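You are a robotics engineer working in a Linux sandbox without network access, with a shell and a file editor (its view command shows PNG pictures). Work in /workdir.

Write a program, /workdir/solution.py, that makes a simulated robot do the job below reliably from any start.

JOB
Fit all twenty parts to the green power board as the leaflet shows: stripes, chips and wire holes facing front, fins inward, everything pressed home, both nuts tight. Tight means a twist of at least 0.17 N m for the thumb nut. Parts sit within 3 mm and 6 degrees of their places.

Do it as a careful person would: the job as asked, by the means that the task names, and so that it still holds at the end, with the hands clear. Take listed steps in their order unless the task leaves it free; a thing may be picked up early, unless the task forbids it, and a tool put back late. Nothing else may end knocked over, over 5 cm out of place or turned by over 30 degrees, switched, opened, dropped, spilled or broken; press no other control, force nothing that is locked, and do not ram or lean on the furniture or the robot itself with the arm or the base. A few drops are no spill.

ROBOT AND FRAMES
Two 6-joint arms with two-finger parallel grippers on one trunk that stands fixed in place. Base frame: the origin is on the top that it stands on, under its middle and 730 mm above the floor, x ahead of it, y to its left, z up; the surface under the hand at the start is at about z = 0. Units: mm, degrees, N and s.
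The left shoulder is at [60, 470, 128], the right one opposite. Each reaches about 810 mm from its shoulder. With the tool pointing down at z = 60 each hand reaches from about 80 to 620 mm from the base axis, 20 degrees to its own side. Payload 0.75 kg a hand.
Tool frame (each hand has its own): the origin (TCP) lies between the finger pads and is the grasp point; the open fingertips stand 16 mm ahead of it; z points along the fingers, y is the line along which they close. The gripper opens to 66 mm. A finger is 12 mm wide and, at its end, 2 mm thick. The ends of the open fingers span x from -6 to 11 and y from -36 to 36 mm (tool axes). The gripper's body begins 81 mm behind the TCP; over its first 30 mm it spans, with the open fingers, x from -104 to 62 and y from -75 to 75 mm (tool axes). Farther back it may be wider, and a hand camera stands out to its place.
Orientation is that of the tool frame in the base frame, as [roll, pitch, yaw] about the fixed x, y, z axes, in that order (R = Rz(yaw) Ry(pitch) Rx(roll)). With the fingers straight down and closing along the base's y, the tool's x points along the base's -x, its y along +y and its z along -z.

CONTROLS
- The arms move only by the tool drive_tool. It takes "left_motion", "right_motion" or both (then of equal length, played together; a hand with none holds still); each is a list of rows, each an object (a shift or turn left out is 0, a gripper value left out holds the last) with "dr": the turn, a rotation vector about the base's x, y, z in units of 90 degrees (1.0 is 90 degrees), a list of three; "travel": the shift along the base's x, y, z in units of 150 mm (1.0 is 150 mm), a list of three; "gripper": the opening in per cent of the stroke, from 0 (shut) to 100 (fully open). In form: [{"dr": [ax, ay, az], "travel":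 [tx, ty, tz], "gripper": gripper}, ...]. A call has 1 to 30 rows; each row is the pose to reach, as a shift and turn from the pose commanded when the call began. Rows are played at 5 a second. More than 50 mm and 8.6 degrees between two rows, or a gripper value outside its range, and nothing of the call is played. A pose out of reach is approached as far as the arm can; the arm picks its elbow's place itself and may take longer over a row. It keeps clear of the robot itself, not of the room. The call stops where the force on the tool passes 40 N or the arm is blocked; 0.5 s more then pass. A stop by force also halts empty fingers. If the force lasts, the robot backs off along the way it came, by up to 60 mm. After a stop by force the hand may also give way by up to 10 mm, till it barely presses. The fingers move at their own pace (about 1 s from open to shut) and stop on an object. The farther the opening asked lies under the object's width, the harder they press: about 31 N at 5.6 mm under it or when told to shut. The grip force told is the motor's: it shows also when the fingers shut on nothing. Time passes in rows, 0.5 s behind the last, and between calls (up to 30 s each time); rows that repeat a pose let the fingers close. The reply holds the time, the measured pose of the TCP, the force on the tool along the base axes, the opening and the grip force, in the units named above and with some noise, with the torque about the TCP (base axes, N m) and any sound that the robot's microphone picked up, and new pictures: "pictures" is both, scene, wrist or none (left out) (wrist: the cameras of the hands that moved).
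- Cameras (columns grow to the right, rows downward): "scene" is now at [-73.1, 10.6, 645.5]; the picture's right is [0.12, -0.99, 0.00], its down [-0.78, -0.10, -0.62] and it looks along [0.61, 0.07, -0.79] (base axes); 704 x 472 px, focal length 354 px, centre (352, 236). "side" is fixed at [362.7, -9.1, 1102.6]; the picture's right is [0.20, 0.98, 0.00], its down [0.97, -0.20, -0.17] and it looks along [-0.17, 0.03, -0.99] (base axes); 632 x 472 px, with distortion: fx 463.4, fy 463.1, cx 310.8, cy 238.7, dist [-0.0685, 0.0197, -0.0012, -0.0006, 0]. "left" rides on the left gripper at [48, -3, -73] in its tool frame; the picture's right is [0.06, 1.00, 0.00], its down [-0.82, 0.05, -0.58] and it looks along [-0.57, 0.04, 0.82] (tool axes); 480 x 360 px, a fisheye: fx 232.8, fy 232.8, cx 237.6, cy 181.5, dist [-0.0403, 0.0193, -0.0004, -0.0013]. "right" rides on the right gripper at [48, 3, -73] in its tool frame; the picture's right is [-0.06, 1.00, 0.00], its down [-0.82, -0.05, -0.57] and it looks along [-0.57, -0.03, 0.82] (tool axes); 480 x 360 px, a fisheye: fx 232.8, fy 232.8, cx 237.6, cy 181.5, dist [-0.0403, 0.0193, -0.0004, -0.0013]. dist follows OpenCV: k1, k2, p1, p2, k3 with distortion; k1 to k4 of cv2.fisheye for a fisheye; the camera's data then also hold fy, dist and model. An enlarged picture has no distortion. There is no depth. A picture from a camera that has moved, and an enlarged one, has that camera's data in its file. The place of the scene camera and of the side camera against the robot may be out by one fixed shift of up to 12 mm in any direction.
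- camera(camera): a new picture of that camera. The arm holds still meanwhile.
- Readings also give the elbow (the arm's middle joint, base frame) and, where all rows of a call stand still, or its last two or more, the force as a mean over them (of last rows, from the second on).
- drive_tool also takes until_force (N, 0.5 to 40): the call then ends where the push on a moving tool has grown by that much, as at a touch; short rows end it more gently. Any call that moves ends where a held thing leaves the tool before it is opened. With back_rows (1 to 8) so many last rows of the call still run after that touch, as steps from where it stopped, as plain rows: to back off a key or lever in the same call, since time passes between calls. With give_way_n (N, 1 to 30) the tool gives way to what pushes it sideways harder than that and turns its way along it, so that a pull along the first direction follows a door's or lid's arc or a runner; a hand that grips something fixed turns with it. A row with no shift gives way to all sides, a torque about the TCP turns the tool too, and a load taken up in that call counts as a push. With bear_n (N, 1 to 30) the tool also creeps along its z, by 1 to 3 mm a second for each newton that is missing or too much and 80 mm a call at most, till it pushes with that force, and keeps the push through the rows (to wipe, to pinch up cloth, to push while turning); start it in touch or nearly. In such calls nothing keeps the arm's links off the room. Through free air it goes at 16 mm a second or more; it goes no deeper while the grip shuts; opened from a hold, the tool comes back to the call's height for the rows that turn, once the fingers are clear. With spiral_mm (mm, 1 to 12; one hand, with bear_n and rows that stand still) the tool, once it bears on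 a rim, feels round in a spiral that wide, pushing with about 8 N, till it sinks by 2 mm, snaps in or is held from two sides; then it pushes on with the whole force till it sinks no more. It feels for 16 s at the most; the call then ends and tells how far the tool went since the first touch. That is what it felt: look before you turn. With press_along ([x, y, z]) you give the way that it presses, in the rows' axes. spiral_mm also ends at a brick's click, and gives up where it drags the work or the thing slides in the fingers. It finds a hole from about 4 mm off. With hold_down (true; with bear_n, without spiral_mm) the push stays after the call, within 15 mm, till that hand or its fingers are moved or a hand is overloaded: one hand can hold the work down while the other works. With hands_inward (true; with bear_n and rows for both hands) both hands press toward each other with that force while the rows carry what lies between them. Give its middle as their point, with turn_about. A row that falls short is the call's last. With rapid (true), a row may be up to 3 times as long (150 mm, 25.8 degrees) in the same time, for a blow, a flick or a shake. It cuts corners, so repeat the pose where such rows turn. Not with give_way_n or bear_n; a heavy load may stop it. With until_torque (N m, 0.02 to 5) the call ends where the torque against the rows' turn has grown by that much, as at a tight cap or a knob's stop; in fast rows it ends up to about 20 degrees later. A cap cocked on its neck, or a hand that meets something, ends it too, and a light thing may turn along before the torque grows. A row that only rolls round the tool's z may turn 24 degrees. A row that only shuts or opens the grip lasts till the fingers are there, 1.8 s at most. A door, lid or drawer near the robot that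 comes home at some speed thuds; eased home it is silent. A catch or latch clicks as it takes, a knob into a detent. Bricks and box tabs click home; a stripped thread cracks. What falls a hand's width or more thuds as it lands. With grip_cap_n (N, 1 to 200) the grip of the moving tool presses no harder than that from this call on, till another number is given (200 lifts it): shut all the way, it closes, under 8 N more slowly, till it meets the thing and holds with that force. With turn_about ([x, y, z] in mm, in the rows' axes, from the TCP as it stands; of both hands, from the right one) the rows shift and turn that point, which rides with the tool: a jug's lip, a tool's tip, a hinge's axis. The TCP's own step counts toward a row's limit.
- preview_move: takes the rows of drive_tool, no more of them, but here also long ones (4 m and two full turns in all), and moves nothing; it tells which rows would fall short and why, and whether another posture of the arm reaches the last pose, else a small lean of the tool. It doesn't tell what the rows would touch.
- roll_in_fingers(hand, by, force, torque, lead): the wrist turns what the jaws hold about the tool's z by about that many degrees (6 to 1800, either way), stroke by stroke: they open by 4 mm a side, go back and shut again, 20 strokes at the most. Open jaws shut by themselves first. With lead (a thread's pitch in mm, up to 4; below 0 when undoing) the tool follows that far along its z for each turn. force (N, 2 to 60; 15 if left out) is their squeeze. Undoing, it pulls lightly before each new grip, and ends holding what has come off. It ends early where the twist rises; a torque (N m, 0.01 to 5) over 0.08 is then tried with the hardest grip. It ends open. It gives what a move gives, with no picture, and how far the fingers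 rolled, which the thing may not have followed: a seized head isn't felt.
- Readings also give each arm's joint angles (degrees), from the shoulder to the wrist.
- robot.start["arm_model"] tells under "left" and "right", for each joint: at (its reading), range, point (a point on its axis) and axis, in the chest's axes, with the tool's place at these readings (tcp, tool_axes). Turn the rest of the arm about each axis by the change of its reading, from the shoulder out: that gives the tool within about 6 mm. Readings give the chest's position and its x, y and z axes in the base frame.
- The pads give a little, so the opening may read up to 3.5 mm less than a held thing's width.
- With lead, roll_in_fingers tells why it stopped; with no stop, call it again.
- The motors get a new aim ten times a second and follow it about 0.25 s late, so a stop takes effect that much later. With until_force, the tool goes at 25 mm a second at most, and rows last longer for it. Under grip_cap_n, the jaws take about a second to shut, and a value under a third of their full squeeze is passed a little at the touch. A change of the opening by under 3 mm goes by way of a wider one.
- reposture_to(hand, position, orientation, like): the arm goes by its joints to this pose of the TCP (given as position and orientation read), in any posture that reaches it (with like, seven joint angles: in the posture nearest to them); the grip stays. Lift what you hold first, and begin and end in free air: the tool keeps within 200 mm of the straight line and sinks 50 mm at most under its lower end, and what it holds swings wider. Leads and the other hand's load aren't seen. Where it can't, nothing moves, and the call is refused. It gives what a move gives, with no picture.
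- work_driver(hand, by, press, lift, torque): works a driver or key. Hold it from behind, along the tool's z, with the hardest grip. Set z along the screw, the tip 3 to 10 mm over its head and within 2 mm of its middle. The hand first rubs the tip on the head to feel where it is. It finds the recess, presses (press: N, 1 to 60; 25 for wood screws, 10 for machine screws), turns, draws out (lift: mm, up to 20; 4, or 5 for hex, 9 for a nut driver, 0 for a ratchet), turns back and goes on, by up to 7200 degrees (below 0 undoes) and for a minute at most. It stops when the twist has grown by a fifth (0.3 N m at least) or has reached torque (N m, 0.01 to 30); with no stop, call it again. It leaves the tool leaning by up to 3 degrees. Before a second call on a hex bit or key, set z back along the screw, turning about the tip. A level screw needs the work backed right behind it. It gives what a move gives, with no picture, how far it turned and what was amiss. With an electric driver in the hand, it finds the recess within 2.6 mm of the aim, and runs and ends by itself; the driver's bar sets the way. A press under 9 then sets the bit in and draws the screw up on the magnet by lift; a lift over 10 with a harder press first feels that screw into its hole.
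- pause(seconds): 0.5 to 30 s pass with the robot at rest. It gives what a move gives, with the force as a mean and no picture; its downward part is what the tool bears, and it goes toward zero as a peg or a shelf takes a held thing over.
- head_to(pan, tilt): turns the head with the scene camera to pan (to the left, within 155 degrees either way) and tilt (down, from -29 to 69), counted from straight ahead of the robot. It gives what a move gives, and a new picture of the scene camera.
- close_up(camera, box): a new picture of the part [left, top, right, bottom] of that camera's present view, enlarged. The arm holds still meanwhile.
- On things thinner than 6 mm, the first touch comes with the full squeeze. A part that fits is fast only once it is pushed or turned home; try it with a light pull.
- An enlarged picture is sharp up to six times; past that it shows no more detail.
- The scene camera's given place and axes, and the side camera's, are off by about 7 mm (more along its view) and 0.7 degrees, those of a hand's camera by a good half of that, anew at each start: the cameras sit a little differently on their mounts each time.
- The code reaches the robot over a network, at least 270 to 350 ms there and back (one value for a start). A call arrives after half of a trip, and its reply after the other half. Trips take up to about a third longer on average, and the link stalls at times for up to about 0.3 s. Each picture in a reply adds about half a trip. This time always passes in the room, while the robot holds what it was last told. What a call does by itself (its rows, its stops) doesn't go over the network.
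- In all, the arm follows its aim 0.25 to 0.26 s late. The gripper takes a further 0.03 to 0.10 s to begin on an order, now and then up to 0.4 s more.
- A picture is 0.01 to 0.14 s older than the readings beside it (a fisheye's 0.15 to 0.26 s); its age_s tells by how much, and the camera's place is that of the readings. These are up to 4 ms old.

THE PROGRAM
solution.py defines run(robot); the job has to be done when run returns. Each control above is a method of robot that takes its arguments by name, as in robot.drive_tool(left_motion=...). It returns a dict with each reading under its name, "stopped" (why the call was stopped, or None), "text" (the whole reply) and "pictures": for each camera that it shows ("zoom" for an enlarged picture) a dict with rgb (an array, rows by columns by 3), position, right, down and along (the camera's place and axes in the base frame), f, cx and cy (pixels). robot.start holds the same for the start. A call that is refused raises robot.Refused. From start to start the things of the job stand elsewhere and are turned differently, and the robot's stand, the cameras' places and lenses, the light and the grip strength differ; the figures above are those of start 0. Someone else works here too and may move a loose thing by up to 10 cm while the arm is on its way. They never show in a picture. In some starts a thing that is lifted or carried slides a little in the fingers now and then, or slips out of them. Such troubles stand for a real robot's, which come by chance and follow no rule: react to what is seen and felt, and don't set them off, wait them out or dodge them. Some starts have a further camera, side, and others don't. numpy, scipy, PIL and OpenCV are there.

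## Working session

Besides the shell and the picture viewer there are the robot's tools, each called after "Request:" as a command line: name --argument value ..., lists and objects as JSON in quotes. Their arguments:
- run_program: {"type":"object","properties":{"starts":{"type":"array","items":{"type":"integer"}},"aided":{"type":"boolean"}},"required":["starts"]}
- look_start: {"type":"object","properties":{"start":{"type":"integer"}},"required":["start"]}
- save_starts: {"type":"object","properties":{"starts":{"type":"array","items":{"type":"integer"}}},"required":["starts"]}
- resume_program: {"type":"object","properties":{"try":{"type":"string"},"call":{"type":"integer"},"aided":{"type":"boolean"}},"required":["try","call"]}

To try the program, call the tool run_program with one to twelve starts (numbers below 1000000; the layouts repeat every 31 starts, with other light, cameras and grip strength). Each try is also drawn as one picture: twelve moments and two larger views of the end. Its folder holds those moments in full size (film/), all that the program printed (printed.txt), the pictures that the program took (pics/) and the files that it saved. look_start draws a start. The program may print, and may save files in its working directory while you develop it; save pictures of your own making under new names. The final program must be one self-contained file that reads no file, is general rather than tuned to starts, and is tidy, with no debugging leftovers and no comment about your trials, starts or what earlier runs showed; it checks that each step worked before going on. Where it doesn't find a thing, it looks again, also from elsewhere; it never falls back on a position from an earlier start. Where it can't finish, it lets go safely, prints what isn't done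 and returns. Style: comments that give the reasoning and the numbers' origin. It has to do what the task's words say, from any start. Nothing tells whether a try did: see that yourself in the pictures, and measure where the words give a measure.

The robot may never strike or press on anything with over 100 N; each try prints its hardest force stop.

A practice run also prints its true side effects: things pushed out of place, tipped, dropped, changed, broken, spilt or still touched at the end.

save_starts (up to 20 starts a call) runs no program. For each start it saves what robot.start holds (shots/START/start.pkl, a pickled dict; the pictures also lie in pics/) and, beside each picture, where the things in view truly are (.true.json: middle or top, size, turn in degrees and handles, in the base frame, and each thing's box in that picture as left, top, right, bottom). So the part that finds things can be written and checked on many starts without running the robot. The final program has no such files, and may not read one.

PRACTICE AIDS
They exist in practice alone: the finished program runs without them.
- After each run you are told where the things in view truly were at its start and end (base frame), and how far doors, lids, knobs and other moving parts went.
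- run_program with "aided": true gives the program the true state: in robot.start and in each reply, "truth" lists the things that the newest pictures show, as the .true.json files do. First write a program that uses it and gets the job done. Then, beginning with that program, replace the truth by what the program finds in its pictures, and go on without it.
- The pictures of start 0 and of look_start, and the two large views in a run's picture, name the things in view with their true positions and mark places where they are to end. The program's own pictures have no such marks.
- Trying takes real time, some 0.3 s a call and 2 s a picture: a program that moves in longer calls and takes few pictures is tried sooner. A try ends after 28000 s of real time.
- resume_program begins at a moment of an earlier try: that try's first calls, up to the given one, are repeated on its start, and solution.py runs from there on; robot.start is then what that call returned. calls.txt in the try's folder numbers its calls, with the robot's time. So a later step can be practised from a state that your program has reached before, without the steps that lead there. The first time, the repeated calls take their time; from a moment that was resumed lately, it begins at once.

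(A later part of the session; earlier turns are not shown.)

Request:
run_program --starts '[31,32,33,34,35,36,37,38,39,40,41,42]'

```text
start 31: the program ran to its end; ended at 358 s after 232 calls; force stops 0; side effects: none; picture: runs/037_start31/film.png
truly, at the start (base frame, mm): transistor heat sink middle [322.0, 416.0, 32.0], turned -77.0 degrees; transistor heat sink middle [351.0, 288.0, 32.0], turned -77.0 degrees; cooling fan middle [419.0, 298.0, 39.0], turned 13.0 degrees; clamp bar middle [393.0, 416.0, 19.0], turned -77.0 degrees; film capacitor middle [257.0, 431.0, 24.0], turned -77.0 degrees; film capacitor middle [272.0, 364.0, 24.0], turned -77.0 degrees; large transformer middle [357.0, -269.0, 33.0], turned -105.0 degrees; small transformer middle [250.0, -365.0, 24.0], turned -105.0 degrees; ring choke middle [333.0, -354.0, 31.0], turned -15.0 degrees; relay middle [187.0, -344.0, 22.0], turned -105.0 degrees; thumb nut middle [286.0, 301.0, 22.0], turned -77.0 degrees; thumb nut middle [299.0, 242.0, 22.0], turned -77.0 degrees; striped capacitor middle [197.0, 419.0, 34.0], turned -77.0 degrees; striped capacitor middle [211.0, 357.0, 34.0], turned 13.0 degrees; striped capacitor middle [224.0, 294.0, 34.0], turned 103.0 degrees; striped capacitor middle [238.0, 232.0, 34.0], turned -77.0 degrees
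truly, at the end (base frame, mm): transistor heat sink middle [438.0, 80.0, 46.0], turned 90.0 degrees; transistor heat sink middle [351.0, 288.0, 32.0], turned -77.0 degrees; cooling fan middle [419.0, 298.0, 39.0], turned 13.0 degrees; clamp bar middle [393.0, 416.0, 19.0], turned -77.0 degrees; film capacitor middle [257.0, 431.0, 24.0], turned -77.0 degrees; film capacitor middle [272.0, 364.0, 24.0], turned -77.0 degrees; large transformer middle [357.0, -269.0, 33.0], turned -105.0 degrees; small transformer middle [250.0, -365.0, 24.0], turned -105.0 degrees; ring choke middle [333.0, -354.0, 31.0], turned -15.0 degrees; relay middle [390.0, -90.0, 32.0], turned -90.0 degrees; thumb nut middle [286.0, 301.0, 22.0], turned -77.0 degrees; thumb nut middle [299.0, 242.0, 22.0], turned -77.0 degrees; striped capacitor middle [197.0, 419.0, 34.0], turned -77.0 degrees; striped capacitor middle [211.0, 357.0, 34.0], turned 13.0 degrees; striped capacitor middle [224.0, 294.0, 34.0], turned 103.0 degrees; striped capacitor middle [238.0, 232.0, 34.0], turned -77.0 degrees
TROUBLE 77 relay the other hand does not see it
DONE 129 relay
TROUBLE 176 rear heat sink it is held the wrong way round
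DONE 230 rear heat sink

start 32: the program ran to its end; ended at 261 s after 171 calls; force stops 0; side effects: none; picture: runs/037_start32/film.png
truly, at the start (base frame, mm): transistor heat sink middle [331.0, 484.0, 32.0], turned -89.0 degrees; transistor heat sink middle [333.0, 353.0, 32.0], turned -89.0 degrees; cooling fan middle [402.0, 349.0, 39.0], turned 1.0 degrees; clamp bar middle [401.0, 470.0, 19.0], turned -89.0 degrees; film capacitor middle [270.0, 513.0, 24.0], turned -89.0 degrees; film capacitor middle [271.0, 444.0, 24.0], turned -89.0 degrees; large transformer middle [451.0, -199.0, 33.0], turned -79.0 degrees; small transformer middle [397.0, -332.0, 24.0], turned -79.0 degrees; ring choke middle [467.0, -285.0, 31.0], turned 11.0 degrees; relay middle [332.0, -341.0, 22.0], turned -79.0 degrees; thumb nut middle [272.0, 379.0, 22.0], turned -89.0 degrees; thumb nut middle [273.0, 319.0, 22.0], turned -89.0 degrees; striped capacitor middle [209.0, 513.0, 34.0], turned -89.0 degrees; striped capacitor middle [210.0, 449.0, 34.0], turned 1.0 degrees; striped capacitor middle [211.0, 385.0, 34.0], turned 91.0 degrees; striped capacitor middle [212.0, 322.0, 34.0], turned -89.0 degrees
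truly, at the end (base frame, mm): transistor heat sink middle [331.0, 484.0, 32.0], turned -89.0 degrees; transistor heat sink middle [333.0, 353.0, 32.0], turned -89.0 degrees; cooling fan middle [410.0, 196.0, 47.0], turned -90.0 degrees; clamp bar middle [401.0, 470.0, 19.0], turned -89.0 degrees; film capacitor middle [270.0, 513.0, 24.0], turned -89.0 degrees; film capacitor middle [271.0, 444.0, 24.0], turned -89.0 degrees; large transformer middle [451.0, -199.0, 33.0], turned -79.0 degrees; small transformer middle [397.0, -332.0, 24.0], turned -79.0 degrees; ring choke middle [434.0, -39.0, 39.0], turned 90.0 degrees; relay middle [332.0, -341.0, 22.0], turned -79.0 degrees; thumb nut middle [272.0, 379.0, 22.0], turned -89.0 degrees; thumb nut middle [273.0, 319.0, 22.0], turned -89.0 degrees; striped capacitor middle [209.0, 513.0, 34.0], turned -89.0 degrees; striped capacitor middle [210.0, 449.0, 34.0], turned 1.0 degrees; striped capacitor middle [211.0, 385.0, 34.0], turned 91.0 degrees; striped capacitor middle [212.0, 322.0, 34.0], turned -89.0 degrees
DONE 84 fan
DONE 169 ring choke

start 33: the program ran to its end; ended at 415 s after 246 calls; force stops 0; side effects: none; picture: runs/037_start33/film.png
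truly, at the start (base frame, mm): transistor heat sink middle [342.0, 416.0, 32.0], turned -95.0 degrees; transistor heat sink middle [330.0, 286.0, 32.0], turned -95.0 degrees; cooling fan middle [399.0, 274.0, 39.0], turned -5.0 degrees; clamp bar middle [409.0, 395.0, 19.0], turned -95.0 degrees; film capacitor middle [284.0, 451.0, 24.0], turned -95.0 degrees; film capacitor middle [278.0, 382.0, 24.0], turned -95.0 degrees; large transformer middle [332.0, -285.0, 33.0], turned -100.0 degrees; small transformer middle [233.0, -390.0, 24.0], turned -100.0 degrees; ring choke middle [316.0, -372.0, 31.0], turned -10.0 degrees; relay middle [169.0, -375.0, 22.0], turned -100.0 degrees; thumb nut middle [272.0, 318.0, 22.0], turned -95.0 degrees; thumb nut middle [267.0, 258.0, 22.0], turned -95.0 degrees; striped capacitor middle [223.0, 457.0, 34.0], turned -95.0 degrees; striped capacitor middle [218.0, 393.0, 34.0], turned -5.0 degrees; striped capacitor middle [212.0, 330.0, 34.0], turned 85.0 degrees; striped capacitor middle [206.0, 267.0, 34.0], turned -95.0 degrees
truly, at the end (base frame, mm): transistor heat sink middle [342.0, 416.0, 32.0], turned -95.0 degrees; transistor heat sink middle [334.0, 80.0, 40.0], turned 90.0 degrees; cooling fan middle [399.0, 274.0, 39.0], turned -5.0 degrees; clamp bar middle [409.0, 395.0, 19.0], turned -95.0 degrees; film capacitor middle [284.0, 451.0, 24.0], turned -95.0 degrees; film capacitor middle [278.0, 382.0, 24.0], turned -95.0 degrees; large transformer middle [332.0, -285.0, 33.0], turned -100.0 degrees; small transformer middle [233.0, -390.0, 24.0], turned -100.0 degrees; ring choke middle [316.0, -372.0, 31.0], turned -10.0 degrees; relay middle [169.0, -375.0, 22.0], turned -100.0 degrees; thumb nut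 middle [272.0, 318.0, 22.0], turned -95.0 degrees; thumb nut middle [267.0, 258.0, 22.0], turned -95.0 degrees; striped capacitor middle [223.0, 457.0, 34.0], turned -95.0 degrees; striped capacitor middle [218.0, 393.0, 34.0], turned -5.0 degrees; striped capacitor middle [212.0, 330.0, 34.0], turned 85.0 degrees; striped capacitor middle [206.0, 267.0, 34.0], turned -95.0 degrees
DONE 111 terminal block
TROUBLE 173 front heat sink no bearings
DONE 244 front heat sink

start 34: the program ran to its end; ended at 235 s after 154 calls; force stops 0; side effects: none; picture: runs/037_start34/film.png
truly, at the start (base frame, mm): transistor heat sink middle [362.0, 493.0, 32.0], turned -90.0 degrees; transistor heat sink middle [361.0, 362.0, 32.0], turned -90.0 degrees; cooling fan middle [430.0, 356.0, 39.0], turned 0.0 degrees; clamp bar middle [431.0, 477.0, 19.0], turned -90.0 degrees; film capacitor middle [301.0, 522.0, 24.0], turned -90.0 degrees; film capacitor middle [301.0, 453.0, 24.0], turned -90.0 degrees; large transformer middle [459.0, -242.0, 33.0], turned -101.0 degrees; small transformer middle [359.0, -345.0, 24.0], turned -101.0 degrees; ring choke middle [442.0, -328.0, 31.0], turned -11.0 degrees; relay middle [295.0, -328.0, 22.0], turned -101.0 degrees; thumb nut middle [301.0, 388.0, 22.0], turned -90.0 degrees; thumb nut middle [300.0, 328.0, 22.0], turned -90.0 degrees; striped capacitor middle [240.0, 523.0, 34.0], turned -90.0 degrees; striped capacitor middle [240.0, 460.0, 34.0], turned 0.0 degrees; striped capacitor middle [239.0, 396.0, 34.0], turned 90.0 degrees; striped capacitor middle [239.0, 332.0, 34.0], turned -90.0 degrees
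truly, at the end (base frame, mm): transistor heat sink middle [362.0, 493.0, 32.0], turned -90.0 degrees; transistor heat sink middle [360.0, 363.0, 32.0], turned -90.0 degrees; cooling fan middle [483.0, 367.0, 16.0], turned 180.0 degrees; clamp bar middle [322.0, 152.0, 27.0], turned 81.0 degrees; film capacitor middle [301.0, 522.0, 24.0], turned -90.0 degrees; film capacitor middle [301.0, 453.0, 24.0], turned -90.0 degrees; large transformer middle [422.0, 34.0, 41.0], turned -90.0 degrees; small transformer middle [359.0, -345.0, 24.0], turned -101.0 degrees; ring choke middle [442.0, -328.0, 31.0], turned -11.0 degrees; relay middle [295.0, -328.0, 22.0], turned -101.0 degrees; thumb nut middle [301.0, 389.0, 22.0], turned -90.0 degrees; thumb nut middle [300.0, 329.0, 22.0], turned -90.0 degrees; striped capacitor middle [240.0, 523.0, 34.0], turned -90.0 degrees; striped capacitor middle [240.0, 460.0, 34.0], turned 0.0 degrees; striped capacitor middle [239.0, 396.0, 34.0], turned 90.0 degrees; striped capacitor middle [239.0, 332.0, 34.0], turned -90.0 degrees
DONE 91 clamp bar
DONE 152 large transformer

start 35: the program ran to its end; ended at 526 s after 314 calls; force stops 0; side effects: none; picture: runs/037_start35/film.png
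truly, at the start (base frame, mm): transistor heat sink middle [332.0, 424.0, 32.0], turned -94.0 degrees; transistor heat sink middle [322.0, 294.0, 32.0], turned -94.0 degrees; cooling fan middle [391.0, 283.0, 39.0], turned -4.0 degrees; clamp bar middle [400.0, 403.0, 19.0], turned -94.0 degrees; film capacitor middle [274.0, 458.0, 24.0], turned -94.0 degrees; film capacitor middle [269.0, 389.0, 24.0], turned -94.0 degrees; large transformer middle [392.0, -245.0, 33.0], turned -87.0 degrees; small transformer middle [320.0, -369.0, 24.0], turned -87.0 degrees; ring choke middle [396.0, -333.0, 31.0], turned 3.0 degrees; relay middle [254.0, -369.0, 22.0], turned -87.0 degrees; thumb nut middle [264.0, 325.0, 22.0], turned -94.0 degrees; thumb nut middle [259.0, 265.0, 22.0], turned -94.0 degrees; striped capacitor middle [213.0, 464.0, 34.0], turned -94.0 degrees; striped capacitor middle [208.0, 400.0, 34.0], turned -4.0 degrees; striped capacitor middle [203.0, 337.0, 34.0], turned 86.0 degrees; striped capacitor middle [198.0, 273.0, 34.0], turned -94.0 degrees
truly, at the end (base frame, mm): transistor heat sink middle [387.0, 80.0, 40.0], turned -90.0 degrees; transistor heat sink middle [322.0, 294.0, 32.0], turned -94.0 degrees; cooling fan middle [391.0, 283.0, 39.0], turned -4.0 degrees; clamp bar middle [400.0, 403.0, 19.0], turned -94.0 degrees; film capacitor middle [274.0, 458.0, 24.0], turned -94.0 degrees; film capacitor middle [269.0, 389.0, 24.0], turned -94.0 degrees; large transformer middle [385.0, -247.0, 33.0], turned -87.0 degrees; small transformer middle [314.0, -372.0, 24.0], turned -87.0 degrees; ring choke middle [390.0, -335.0, 31.0], turned 3.0 degrees; relay middle [248.0, -372.0, 22.0], turned -87.0 degrees; thumb nut middle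 [264.0, 325.0, 22.0], turned -94.0 degrees; thumb nut middle [259.0, 265.0, 22.0], turned -94.0 degrees; striped capacitor middle [213.0, 464.0, 34.0], turned -94.0 degrees; striped capacitor middle [208.0, 400.0, 34.0], turned -4.0 degrees; striped capacitor middle [203.0, 337.0, 34.0], turned 86.0 degrees; striped capacitor middle [198.0, 273.0, 34.0], turned -94.0 degrees
TROUBLE 63 red card the fingers did not get it
TROUBLE 89 red card the fingers did not get it
TROUBLE 115 red card it is not where it was
TROUBLE 143 red card it is not where it was
TROUBLE 201 rear heat sink the fingers did not get it
TROUBLE 234 rear heat sink the fingers did not get it
DONE 312 rear heat sink

start 36: the program ran to its end; ended at 383 s after 233 calls; force stops 0; side effects: none; picture: runs/037_start36/film.png
truly, at the start (base frame, mm): transistor heat sink middle [346.0, 451.0, 32.0], turned -96.0 degrees; transistor heat sink middle [333.0, 320.0, 32.0], turned -96.0 degrees; cooling fan middle [401.0, 308.0, 39.0], turned -6.0 degrees; clamp bar middle [413.0, 428.0, 19.0], turned -96.0 degrees; film capacitor middle [289.0, 485.0, 24.0], turned -96.0 degrees; film capacitor middle [282.0, 417.0, 24.0], turned -96.0 degrees; large transformer middle [470.0, -242.0, 33.0], turned -94.0 degrees; small transformer middle [383.0, -356.0, 24.0], turned -94.0 degrees; ring choke middle [463.0, -330.0, 31.0], turned -4.0 degrees; relay middle [317.0, -348.0, 22.0], turned -94.0 degrees; thumb nut middle [275.0, 353.0, 22.0], turned -96.0 degrees; thumb nut middle [269.0, 293.0, 22.0], turned -96.0 degrees; striped capacitor middle [228.0, 492.0, 34.0], turned -96.0 degrees; striped capacitor middle [221.0, 429.0, 34.0], turned -6.0 degrees; striped capacitor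 middle [215.0, 366.0, 34.0], turned 84.0 degrees; striped capacitor middle [209.0, 302.0, 34.0], turned -96.0 degrees
truly, at the end (base frame, mm): transistor heat sink middle [346.0, 451.0, 32.0], turned -96.0 degrees; transistor heat sink middle [333.0, 321.0, 32.0], turned -96.0 degrees; cooling fan middle [401.0, 308.0, 39.0], turned -6.0 degrees; clamp bar middle [413.0, 428.0, 19.0], turned -96.0 degrees; film capacitor middle [338.0, 170.0, 32.0], turned 90.0 degrees; film capacitor middle [282.0, 417.0, 24.0], turned -96.0 degrees; large transformer middle [470.0, -242.0, 33.0], turned -94.0 degrees; small transformer middle [383.0, -356.0, 24.0], turned -94.0 degrees; ring choke middle [463.0, -330.0, 31.0], turned -4.0 degrees; relay middle [317.0, -348.0, 22.0], turned -94.0 degrees; thumb nut middle [275.0, 353.0, 22.0], turned -96.0 degrees; thumb nut middle [516.0, -17.0, 13.0], turned -78.0 degrees; striped capacitor middle [228.0, 492.0, 34.0], turned -96.0 degrees; striped capacitor middle [221.0, 429.0, 34.0], turned -6.0 degrees; striped capacitor middle [215.0, 366.0, 34.0], turned 84.0 degrees; striped capacitor middle [209.0, 302.0, 34.0], turned -96.0 degrees
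TROUBLE 64 right thumb nut it has to be gripped anew
TROUBLE 102 right thumb nut the robot refused: it found no way there; nothing moved
DONE 154 right thumb nut
DONE 230 left film capacitor

start 37: the program ran to its end; ended at 459 s after 229 calls; force stops 0; side effects: none; picture: runs/037_start37/film.png
truly, at the start (base frame, mm): transistor heat sink middle [327.0, 418.0, 32.0], turned -89.0 degrees; transistor heat sink middle [329.0, 288.0, 32.0], turned -89.0 degrees; cooling fan middle [398.0, 283.0, 39.0], turned 1.0 degrees; clamp bar middle [396.0, 404.0, 19.0], turned -89.0 degrees; film capacitor middle [266.0, 447.0, 24.0], turned -89.0 degrees; film capacitor middle [267.0, 378.0, 24.0], turned -89.0 degrees; large transformer middle [405.0, -308.0, 33.0], turned -108.0 degrees; small transformer middle [294.0, -398.0, 24.0], turned -108.0 degrees; ring choke middle [378.0, -391.0, 31.0], turned -18.0 degrees; relay middle [232.0, -375.0, 22.0], turned -108.0 degrees; thumb nut middle [268.0, 313.0, 22.0], turned -89.0 degrees; thumb nut middle [269.0, 253.0, 22.0], turned -89.0 degrees; striped capacitor middle [204.0, 447.0, 34.0], turned -89.0 degrees; striped capacitor middle [205.0, 383.0, 34.0], turned 1.0 degrees; striped capacitor middle [206.0, 319.0, 34.0], turned 91.0 degrees; striped capacitor middle [207.0, 256.0, 34.0], turned -89.0 degrees
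truly, at the end (base frame, mm): transistor heat sink middle [327.0, 418.0, 32.0], turned -89.0 degrees; transistor heat sink middle [329.0, 288.0, 32.0], turned -89.0 degrees; cooling fan middle [398.0, 283.0, 39.0], turned 1.0 degrees; clamp bar middle [396.0, 404.0, 19.0], turned -89.0 degrees; film capacitor middle [266.0, 447.0, 24.0], turned -89.0 degrees; film capacitor middle [267.0, 378.0, 24.0], turned -89.0 degrees; large transformer middle [405.0, -308.0, 33.0], turned -108.0 degrees; small transformer middle [294.0, -398.0, 24.0], turned -108.0 degrees; ring choke middle [378.0, -391.0, 31.0], turned -18.0 degrees; relay middle [232.0, -375.0, 22.0], turned -108.0 degrees; thumb nut middle [268.0, 313.0, 22.0], turned -89.0 degrees; thumb nut middle [269.0, 253.0, 22.0], turned -89.0 degrees; striped capacitor middle [204.0, 447.0, 34.0], turned -89.0 degrees; striped capacitor middle [205.0, 383.0, 34.0], turned 1.0 degrees; striped capacitor middle [240.0, 51.0, 42.0], turned -90.0 degrees; striped capacitor middle [207.0, 256.0, 34.0], turned -89.0 degrees
TROUBLE 69 fuse the fingers did not get it
TROUBLE 95 fuse the fingers did not get it
TROUBLE 121 fuse the fingers did not get it
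TROUBLE 147 fuse the fingers did not get it
DONE 226 striped capacitor 2

start 38: the program ran to its end; ended at 586 s after 366 calls; force stops 0; side effects: none; picture: runs/037_start38/film.png
truly, at the start (base frame, mm): transistor heat sink middle [333.0, 425.0, 32.0], turned -92.0 degrees; transistor heat sink middle [328.0, 294.0, 32.0], turned -92.0 degrees; cooling fan middle [397.0, 286.0, 39.0], turned -2.0 degrees; clamp bar middle [401.0, 407.0, 19.0], turned -92.0 degrees; film capacitor middle [273.0, 456.0, 24.0], turned -92.0 degrees; film capacitor middle [271.0, 387.0, 24.0], turned -92.0 degrees; large transformer middle [374.0, -266.0, 33.0], turned -94.0 degrees; small transformer middle [289.0, -381.0, 24.0], turned -94.0 degrees; ring choke middle [369.0, -353.0, 31.0], turned -4.0 degrees; relay middle [223.0, -373.0, 22.0], turned -94.0 degrees; thumb nut middle [268.0, 323.0, 22.0], turned -92.0 degrees; thumb nut middle [266.0, 263.0, 22.0], turned -92.0 degrees; striped capacitor middle [212.0, 459.0, 34.0], turned -92.0 degrees; striped capacitor middle [210.0, 396.0, 34.0], turned -2.0 degrees; striped capacitor middle [207.0, 332.0, 34.0], turned 88.0 degrees; striped capacitor middle [205.0, 269.0, 34.0], turned -92.0 degrees
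truly, at the end (base frame, mm): transistor heat sink middle [333.0, 425.0, 32.0], turned -92.0 degrees; transistor heat sink middle [110.0, 48.0, 15.0], turned 179.0 degrees; cooling fan middle [397.0, 286.0, 39.0], turned -2.0 degrees; clamp bar middle [401.0, 407.0, 19.0], turned -92.0 degrees; film capacitor middle [273.0, 456.0, 24.0], turned -92.0 degrees; film capacitor middle [271.0, 387.0, 24.0], turned -92.0 degrees; large transformer middle [372.0, -267.0, 33.0], turned -93.0 degrees; small transformer middle [289.0, -383.0, 24.0], turned -93.0 degrees; ring choke middle [368.0, -354.0, 31.0], turned -3.0 degrees; relay middle [223.0, -377.0, 22.0], turned -93.0 degrees; thumb nut middle [268.0, 323.0, 22.0], turned -92.0 degrees; thumb nut middle [266.0, 263.0, 22.0], turned -92.0 degrees; striped capacitor middle [212.0, 459.0, 34.0], turned -92.0 degrees; striped capacitor middle [210.0, 396.0, 34.0], turned -2.0 degrees; striped capacitor middle [207.0, 332.0, 34.0], turned 88.0 degrees; striped capacitor middle [205.0, 269.0, 34.0], turned -92.0 degrees
DONE 107 blue card
TROUBLE 146 front heat sink it has to be gripped anew
TROUBLE 222 front heat sink it is nowhere to be seen
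TROUBLE 295 front heat sink it is nowhere to be seen
TROUBLE 365 front heat sink it is nowhere to be seen

start 39: the program ran to its end; ended at 495 s after 269 calls; force stops 0; side effects: none; picture: runs/037_start39/film.png
truly, at the start (base frame, mm): transistor heat sink middle [353.0, 419.0, 32.0], turned -83.0 degrees; transistor heat sink middle [368.0, 288.0, 32.0], turned -83.0 degrees; cooling fan middle [437.0, 291.0, 39.0], turned 7.0 degrees; clamp bar middle [423.0, 411.0, 19.0], turned -83.0 degrees; film capacitor middle [289.0, 440.0, 24.0], turned -83.0 degrees; film capacitor middle [297.0, 372.0, 24.0], turned -83.0 degrees; large transformer middle [412.0, -281.0, 33.0], turned -75.0 degrees; small transformer middle [367.0, -417.0, 24.0], turned -75.0 degrees; ring choke middle [434.0, -366.0, 31.0], turned 15.0 degrees; relay middle [302.0, -430.0, 22.0], turned -75.0 degrees; thumb nut middle [305.0, 308.0, 22.0], turned -83.0 degrees; thumb nut middle [312.0, 248.0, 22.0], turned -83.0 degrees; striped capacitor middle [228.0, 434.0, 34.0], turned -83.0 degrees; striped capacitor middle [236.0, 371.0, 34.0], turned 7.0 degrees; striped capacitor middle [243.0, 308.0, 34.0], turned 97.0 degrees; striped capacitor middle [251.0, 244.0, 34.0], turned -83.0 degrees
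truly, at the end (base frame, mm): transistor heat sink middle [353.0, 419.0, 32.0], turned -83.0 degrees; transistor heat sink middle [368.0, 288.0, 32.0], turned -83.0 degrees; cooling fan middle [409.0, 144.0, 47.0], turned 90.0 degrees; clamp bar middle [423.0, 411.0, 19.0], turned -83.0 degrees; film capacitor middle [289.0, 440.0, 24.0], turned -83.0 degrees; film capacitor middle [297.0, 372.0, 24.0], turned -83.0 degrees; large transformer middle [412.0, -281.0, 33.0], turned -75.0 degrees; small transformer middle [364.0, -197.0, 14.0], turned 15.0 degrees; ring choke middle [434.0, -366.0, 31.0], turned 15.0 degrees; relay middle [302.0, -430.0, 22.0], turned -75.0 degrees; thumb nut middle [305.0, 308.0, 22.0], turned -83.0 degrees; thumb nut middle [312.0, 248.0, 22.0], turned -83.0 degrees; striped capacitor middle [228.0, 434.0, 34.0], turned -83.0 degrees; striped capacitor middle [236.0, 371.0, 34.0], turned 7.0 degrees; striped capacitor middle [243.0, 308.0, 34.0], turned 97.0 degrees; striped capacitor middle [251.0, 244.0, 34.0], turned -83.0 degrees
TROUBLE 81 small transformer the fingers did not get it
TROUBLE 128 small transformer the fingers did not get it
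TROUBLE 158 small transformer it is not where it was
TROUBLE 201 small transformer the fingers did not get it
DONE 266 fan

start 40: the program ran to its end; ended at 438 s after 254 calls; force stops 0; side effects: none; picture: runs/037_start40/film.png
truly, at the start (base frame, mm): transistor heat sink middle [317.0, 404.0, 32.0], turned -84.0 degrees; transistor heat sink middle [331.0, 274.0, 32.0], turned -84.0 degrees; cooling fan middle [401.0, 276.0, 39.0], turned 6.0 degrees; clamp bar middle [388.0, 396.0, 19.0], turned -84.0 degrees; film capacitor middle [254.0, 426.0, 24.0], turned -84.0 degrees; film capacitor middle [261.0, 357.0, 24.0], turned -84.0 degrees; large transformer middle [367.0, -322.0, 33.0], turned -127.0 degrees; small transformer middle [233.0, -372.0, 24.0], turned -127.0 degrees; ring choke middle [315.0, -393.0, 31.0], turned -37.0 degrees; relay middle [182.0, -330.0, 22.0], turned -127.0 degrees; thumb nut middle [268.0, 293.0, 22.0], turned -84.0 degrees; thumb nut middle [275.0, 234.0, 22.0], turned -84.0 degrees; striped capacitor middle [193.0, 420.0, 34.0], turned -84.0 degrees; striped capacitor middle [200.0, 357.0, 34.0], turned 6.0 degrees; striped capacitor middle [207.0, 294.0, 34.0], turned 96.0 degrees; striped capacitor middle [214.0, 230.0, 34.0], turned -84.0 degrees
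truly, at the end (base frame, mm): transistor heat sink middle [317.0, 404.0, 32.0], turned -84.0 degrees; transistor heat sink middle [331.0, 274.0, 32.0], turned -84.0 degrees; cooling fan middle [401.0, 276.0, 39.0], turned 6.0 degrees; clamp bar middle [388.0, 396.0, 19.0], turned -84.0 degrees; film capacitor middle [254.0, 426.0, 24.0], turned -84.0 degrees; film capacitor middle [261.0, 357.0, 24.0], turned -84.0 degrees; large transformer middle [367.0, -322.0, 33.0], turned -127.0 degrees; small transformer middle [233.0, -372.0, 24.0], turned -127.0 degrees; ring choke middle [434.0, -89.0, 39.0], turned 90.0 degrees; relay middle [388.0, -89.0, 30.0], turned -90.0 degrees; thumb nut middle [268.0, 293.0, 22.0], turned -84.0 degrees; thumb nut middle [275.0, 234.0, 22.0], turned -84.0 degrees; striped capacitor middle [193.0, 420.0, 34.0], turned -84.0 degrees; striped capacitor middle [200.0, 357.0, 34.0], turned 6.0 degrees; striped capacitor middle [207.0, 294.0, 34.0], turned 96.0 degrees; striped capacitor middle [214.0, 230.0, 34.0], turned -84.0 degrees
TROUBLE 73 ring choke it slipped out of the fingers
TROUBLE 123 ring choke out of reach
DONE 191 ring choke
DONE 251 relay

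start 41: the program ran to its end; ended at 340 s after 191 calls; force stops 0; side effects: none; picture: runs/037_start41/film.png
truly, at the start (base frame, mm): transistor heat sink middle [407.0, 474.0, 32.0], turned -94.0 degrees; transistor heat sink middle [397.0, 343.0, 32.0], turned -94.0 degrees; cooling fan middle [466.0, 333.0, 39.0], turned -4.0 degrees; clamp bar middle [475.0, 454.0, 19.0], turned -94.0 degrees; film capacitor middle [348.0, 507.0, 24.0], turned -94.0 degrees; film capacitor middle [343.0, 438.0, 24.0], turned -94.0 degrees; large transformer middle [319.0, -227.0, 33.0], turned -99.0 degrees; small transformer middle [223.0, -334.0, 24.0], turned -99.0 degrees; ring choke middle [305.0, -314.0, 31.0], turned -9.0 degrees; relay middle [159.0, -321.0, 22.0], turned -99.0 degrees; thumb nut middle [339.0, 374.0, 22.0], turned -94.0 degrees; thumb nut middle [335.0, 314.0, 22.0], turned -94.0 degrees; striped capacitor middle [287.0, 512.0, 34.0], turned -94.0 degrees; striped capacitor middle [283.0, 449.0, 34.0], turned -4.0 degrees; striped capacitor middle [278.0, 385.0, 34.0], turned 86.0 degrees; striped capacitor middle [274.0, 322.0, 34.0], turned -94.0 degrees
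truly, at the end (base frame, mm): transistor heat sink middle [407.0, 474.0, 32.0], turned -94.0 degrees; transistor heat sink middle [397.0, 343.0, 32.0], turned -94.0 degrees; cooling fan middle [466.0, 333.0, 39.0], turned -4.0 degrees; clamp bar middle [475.0, 454.0, 19.0], turned -94.0 degrees; film capacitor middle [348.0, 507.0, 24.0], turned -94.0 degrees; film capacitor middle [343.0, 438.0, 24.0], turned -94.0 degrees; large transformer middle [422.0, 34.0, 41.0], turned -90.0 degrees; small transformer middle [222.0, -335.0, 24.0], turned -99.0 degrees; ring choke middle [304.0, -315.0, 31.0], turned -9.0 degrees; relay middle [157.0, -322.0, 22.0], turned -99.0 degrees; thumb nut middle [339.0, 374.0, 22.0], turned -94.0 degrees; thumb nut middle [335.0, 314.0, 22.0], turned -94.0 degrees; striped capacitor middle [287.0, 512.0, 34.0], turned -94.0 degrees; striped capacitor middle [283.0, 449.0, 34.0], turned -4.0 degrees; striped capacitor middle [278.0, 385.0, 34.0], turned 86.0 degrees; striped capacitor middle [290.0, 59.0, 42.0], turned -90.0 degrees
DONE 110 striped capacitor 1
DONE 189 large transformer

start 42: the program ran to its end; ended at 757 s after 419 calls; force stops 0; side effects: none; picture: runs/037_start42/film.png
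truly, at the start (base frame, mm): transistor heat sink middle [323.0, 436.0, 32.0], turned -90.0 degrees; transistor heat sink middle [323.0, 305.0, 32.0], turned -90.0 degrees; cooling fan middle [392.0, 300.0, 39.0], turned 0.0 degrees; clamp bar middle [392.0, 421.0, 19.0], turned -90.0 degrees; film capacitor middle [262.0, 465.0, 24.0], turned -90.0 degrees; film capacitor middle [262.0, 396.0, 24.0], turned -90.0 degrees; large transformer middle [336.0, -319.0, 33.0], turned -115.0 degrees; small transformer middle [215.0, -396.0, 24.0], turned -115.0 degrees; ring choke middle [300.0, -399.0, 31.0], turned -25.0 degrees; relay middle [157.0, -365.0, 22.0], turned -115.0 degrees; thumb nut middle [262.0, 332.0, 22.0], turned -90.0 degrees; thumb nut middle [262.0, 272.0, 22.0], turned -90.0 degrees; striped capacitor middle [201.0, 466.0, 34.0], turned -90.0 degrees; striped capacitor middle [201.0, 402.0, 34.0], turned 0.0 degrees; striped capacitor middle [201.0, 339.0, 34.0], turned 90.0 degrees; striped capacitor middle [201.0, 275.0, 34.0], turned -90.0 degrees
truly, at the end (base frame, mm): transistor heat sink middle [387.0, 81.0, 40.0], turned -90.0 degrees; transistor heat sink middle [323.0, 305.0, 32.0], turned -90.0 degrees; cooling fan middle [392.0, 300.0, 39.0], turned 0.0 degrees; clamp bar middle [393.0, 421.0, 19.0], turned -90.0 degrees; film capacitor middle [262.0, 465.0, 24.0], turned -90.0 degrees; film capacitor middle [262.0, 396.0, 24.0], turned -90.0 degrees; large transformer middle [336.0, -319.0, 33.0], turned -115.0 degrees; small transformer middle [215.0, -396.0, 24.0], turned -115.0 degrees; ring choke middle [300.0, -399.0, 31.0], turned -25.0 degrees; relay middle [157.0, -365.0, 22.0], turned -115.0 degrees; thumb nut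 middle [262.0, 332.0, 22.0], turned -90.0 degrees; thumb nut middle [262.0, 272.0, 22.0], turned -90.0 degrees; striped capacitor middle [201.0, 466.0, 34.0], turned -90.0 degrees; striped capacitor middle [201.0, 402.0, 34.0], turned 0.0 degrees; striped capacitor middle [201.0, 339.0, 34.0], turned 90.0 degrees; striped capacitor middle [201.0, 275.0, 34.0], turned -90.0 degrees
TROUBLE 64 rear heat sink it has to be gripped anew
TROUBLE 107 rear heat sink the fingers did not get down to it
DONE 199 rear heat sink
TROUBLE 254 terminal block the other hand does not see it
TROUBLE 303 terminal block the fingers did not get it
TROUBLE 351 terminal block the fingers did not get it
TROUBLE 399 terminal block the fingers did not get it
```

```bash
cd /workdir; cat dev/lg.sh dev/show.py; W=170 dev/lg.sh 037_start31 40 232 'moved\|bearings\|drive\|repos'
```

```text
#!/bin/bash
# lg.sh run from to [grep -v pattern]
awk -v a=${2:-0} -v b=${3:-99999} '$1>=a && $1<=b' /workdir/runs/$1/log.txt | grep -v "${4:-  drive }" | sed -E 's/ \+- \[.*//; s/\[ +/[/g; s/ +\]/]/g; s/  +/ /g; s/([0-9]\.[0-9])[0-9]/\1/g; s/\. / /g; s/\.\]/]/g; s/ q0\.([0-9]) / q.\1 /' | cut -c1-${W:-150}
import sys,pickle,cv2,numpy as np,os
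from PIL import Image,ImageDraw
def im(f,scale=1,gamma=.7,marks=True):
    d=pickle.load(open(f,'rb'));rgb=cv2.imdecode(d['rgb'],1)[...,::-1]
    I=Image.fromarray((255*(rgb/255)**gamma).astype(np.uint8)).resize((int(rgb.shape[1]*scale),int(rgb.shape[0]*scale)),Image.BICUBIC);D=ImageDraw.Draw(I)
    if marks and d['traces'] and d['borne'] is not None:
        for p,k in zip(np.vstack(d['traces'])*scale,d['borne']): D.rectangle([p[0]-.9,p[1]-.9,p[0]+.3,p[1]+.3],fill=(0,255,255) if k else (255,0,0))
    if rgb.shape[0]==rgb.shape[1]: I=I.rotate(180)
    ImageDraw.Draw(I).text((2,2),os.path.basename(f)[:-4],fill=(255,255,0));return I
if __name__=='__main__':
    import glob
    from lib import sheet
    run=sys.argv[1];sc=float(sys.argv[2])
    sheet([im(f,sc,marks=not os.environ.get('RAW')) for n in sys.argv[3:] for f in sorted(glob.glob(f'/workdir/runs/{run}/f{int(n):04d}_*.pkl'))[-1:]],width=int(os.environ.get('W',1500)))
42 51s fit search q.9 588 [0.0 0.0 -0.4 0.0 0.0 0] 
44 51s fit search q.8 554 [-0.1 0.0 0.1 -0.0 -0.0 -0] 
49 51s SPOTS [[205.0, -126.0, 0.0]]
50 51s fit guess q.9 101 [0.0 0.0 0.0 -0.0 0.0 0] [np.float64(0.871604938271605)]
53 63s likeliest [10.0 16.8] 0 0.0 0.0
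53 63s fit found q.6 119 [0.0 0.0 0.0 0.0 0.0 0] [0.7 251.9 1 195.7 -123.3 6.4 1 0.0 -0.0]
53 63s FOUND relay stray [188.6 -127.1 6.8 -114.5 -30.0 -109.3]
53 63s GRIP relay [('right', 2.1, 30, [0, 0, 7, 0, 105, 0]), ('left', 12.1, 20, [0, 0, 15, -24, -24, -88])]
64 99s fit part q.7 266 [-1.6 0.5 4.5 0.9 -1.2 0.9] 
67 101s fit part q.6 264 [-0.3 0.0 -0.8 -0.0 1.3 0.0] 
68 101s fit part q.6 268 [-0.3 0.2 -0.4 0.1 1.4 -0.0] 
70 106s shut [-0.8 0.0 0.7 -0.1 -0.0 -0.1] width 30 28.9
74 114s fit part q.8 191 [0.1 -0.1 0.5 0.4 2.6 0.2] 
74 114s hold [0.9 -0.1 -0.2 0.4 2.6 0.2]
77 118s fit meet q.2 144 [5.0 -6.0 1.1 -1.6 6.0 4.1] 
77 118s TROUBLE relay the other hand does not see it
89 143s fit search q.9 585 [0.0 0.0 -0.4 0.0 0.0 0] 
91 143s fit search q.9 544 [0.0 0.0 0.1 -0 -0.0 0.0] 
96 143s SPOTS [[180.0, -52.0, 0.0]]
97 143s fit guess q.9 88 [-0.0 -0.0 0.0 0.0 0.0 0.0] [np.float64(0.952054794520548)]
100 154s likeliest [0 0] 0 0.0 0.0
100 154s fit found q.9 112 [0 0.0 -0.0 0 0 0] [0.9 394.7 1 172.1 -50.0 7.3 -0.1 0.0 0.9]
100 154s FOUND relay stray [171.3 -50.0 -0.5 0.4 5.7 -0.2]
100 154s GRIP relay [('right', 0.2, 30, [0, 0, 8, 0, 0, 0])]
104 162s fit part q.8 218 [2.1 -0.6 -0.5 -0.7 0.3 -0.4] 
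107 165s fit part q.8 227 [0.3 0.6 -0.9 -0.0 0.2 0.1] 
109 168s shut [-0.4 -0.4 1.3 0.0 -0.1 -0.2] width 30 28.9
115 177s fit part q.8 143 [0.4 -0.0 -0.5 0.3 -1.6 0.4] 
115 177s hold [0.9 -0.0 -1.8 0.3 -1.5 0.4]
115 177s likeliest [0 0] 0 0.0 0.0
117 177s fit part q.8 143 [0.0 0.0 -0.1 -0.0 -0.3 -0.1] 
117 177s hold [1.0 0 -2 0.2 -1.9 0.3]
120 181s fit part q.8 142 [0.0 -0 -0.0 0.0 -0.2 0.0] 
120 181s hold [1.1 0 -2.0 0.3 -2.1 0.4]
122 185s sink [-0.4 -0.5 1.8 -0.2 0.1 0.0] [2.3 2.3 2.4]
123 186s sink [-1.2 -1.5 -1.0 -0.2 0.2 -0.0] [1.3 1.7 8.9]
124 188s pressed 6 -1.033130891981853 [3.2 4 15.4] 
126 190s fit part q.8 45 [-0.3 -0.4 -1.2 -0.3 -1.0 0.1] 
126 190s fit part q.7 60 [-0.2 -0.2 -3.5 2.4 -5.9 1.1] 
126 190s SITS relay q.8 [-0.3 -0.4 -1.2 -0.3 -1.0 0.1]
129 193s fit part q.6 51 [-0.1 -0.2 -1.1 1.3 -0.6 0.0] 
129 193s fit part q.5 67 [-0.3 -0.2 -3.9 1.2 -4.0 0.2] 
129 193s RESULT relay q.6 [-0.1 -0.2 -1.1 1.3 -0.6 0.0]
129 193s DONE relay
130 193s GRIP rear heat sink [('left', 0.0, 24, [0, 0, 24, 0, 0, -90])]
135 205s fit part q.9 182 [-0.0 0.1 -0.1 -0 0 -0.4] 
137 208s fit part q.9 202 [0.0 -0.1 -0.0 -0 -0.0 0.1] 
139 211s shut [-0.6 -0.0 1.0 0.0 -0.0 -0.1] width 24 23.4
141 213s fit stayed q.9 470 [-0.1 -0.0 0.0 -0.0 0.0 -0.0] 
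144 219s DROPPED rear heat sink
147 223s fit search q.9 590 [-0.0 -0.0 -0.4 0.0 0.0 -0] 
149 223s fit search q.8 541 [0.0 -0.0 0.1 -0.0 -0.0 -0.0] 
154 223s SPOTS [[327.0, 402.0, 32.0], [334.0, 460.0, 14.0], [351.0, 394.0, 14.0]]
157 223s fit guess q.8 571 [0 -0 0.0 0.0 -0.0 0.0] [np.float64(0.908391608391608)]
160 242s likeliest [125.2 129.0 288.4 297.0] 0 0.0 0.0
160 242s fit found q.9 200 [0.0 -0.0 0 0 -0.0 -0] [0.9 817.2 1 328.1 415.2 30.6 -0 -0.0 1]
160 242s FOUND rear heat sink stray [325.9 414.1 12.7 -0.9 -0.1 20.9]
161 242s GRIP rear heat sink [('left', 0.0, 24, [0, 0, 24, 0, 0, -90])]
165 254s fit part q.8 312 [-0.5 -0.0 1.2 0.6 1.4 0.1] 
168 257s fit part q.8 302 [0.5 -0.7 -1.8 -1.5 -2.3 -0.0] 
170 261s shut [-1.0 -0.4 -0.0 0.1 -0.1 0.3] width 24 23.4
176 270s fit part q.7 351 [1.0 -0.5 -2.2 1.7 2.0 -0.1] 
176 270s fit part q.7 352 [1.0 -0.9 -2.3 3.2 2.0 -0.1] 
176 270s fit part q.6 352 [1.0 -0.6 -2.2 2.2 2.0 -0.1] 
176 270s fit part q.7 354 [1.0 -1.0 -2.4 3.8 2.0 -0.1] 
176 270s hold [2.0 -0.5 -2.1 1.7 2.1 -0.1]
176 270s likeliest [83.9 69.2 141.5 154.2] 1 24.21575752852656 9.60439770863333
176 270s TURNED ROUND
176 270s TROUBLE rear heat sink it is held the wrong way round
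185 289s fit search q.9 593 [0 0.0 -0.4 0.0 0.0 0.0] 
187 289s fit search q.9 552 [-0.0 0.0 0.1 -0.0 -0.0 0.0] 
192 289s SPOTS [[177.0, 58.0, 0.0]]
193 289s fit guess q.9 273 [-0.0 0.0 -0.0 -0.0 0.0 -0] [np.float64(0.928787878787878)]
196 303s likeliest [85.3 87.9 221.8 231.8] 0 0.0 0.0
196 303s fit found q.9 151 [-0.0 0 -0.0 0 -0.0 -0.0] [0.8 565.0 1 182.1 56.1 22.5 -0.0 0 1]
196 303s FOUND rear heat sink stray [182.0 52.6 4.8 -2.3 2.6 90.4]
196 303s GRIP rear heat sink [('left', 0.3, 24, [0, 0, 24, 0, 0, -90])]
200 312s fit part q.8 297 [1.8 -0.9 -3.0 0.9 -2.0 0.0] 
203 315s fit part q.7 303 [0.1 0.4 -0.3 0.2 -0.8 -0.0] 
205 319s shut [-0.7 -0.0 1.7 -0.0 -0.2 -0] width 24 23.4
211 329s fit part q.8 273 [0.3 -0.3 0.4 0.5 0.1 0.1] 
211 329s hold [1.0 -0.3 -1.3 0.5 0.3 0.1]
211 329s likeliest [80.2 77.2 131.9 142.4] 1 11.78162310378175 8.70288092808565
213 329s fit part q.8 275 [-0.0 -0.0 0 0.0 -0.0 -0.0] 
213 329s hold [1.0 -0.3 -1.3 0.6 0.3 0.1]
218 336s fit part q.8 269 [0.0 0.2 -0.0 -0.7 0.1 0.0] 
218 336s hold [1.1 -0.1 -1.4 -0.1 0.4 0.1]
223 343s sink [0.7 0.1 2.6 -0.2 0.0 -0.0] [1.3 -3.2 1]
224 344s sink [0.7 0.1 0.4 -0.1 0.0 -0.0] [2 -2 3.7]
225 346s pressed 6 -0.2619702830536625 [4.2 -3.3 11.8] 
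227 348s fit part q.8 259 [0.4 -0.0 0.4 -0 1 -0.1] 
227 348s fit part q.7 257 [0.3 -0.1 -4.5 -0.1 0.9 -0.0] 
227 348s SITS rear heat sink q.8 [0.4 -0.0 0.4 -0 1 -0.1]
230 352s fit part q.8 189 [-0.0 0.0 0.7 0.1 2.8 -0.1] 
230 352s fit part q.8 194 [-0.0 0.1 -4.1 0.1 2.5 -0.1] 
230 352s RESULT rear heat sink q.8 [-0.0 0.0 0.7 0.1 2.8 -0.1]
230 352s DONE rear heat sink
```

```bash
cd /workdir/dev; python show.py 037_start31 0.75 53 68 74 77 100 120 129 160 176 196 211 230; cp ../tmp/m.png ../tmp/m1.png;  RAW=1 python show.py 037_start31 0.75 53 68 74 77 100 120 129 160 176 196 211 230
```

```text
(no output)
```

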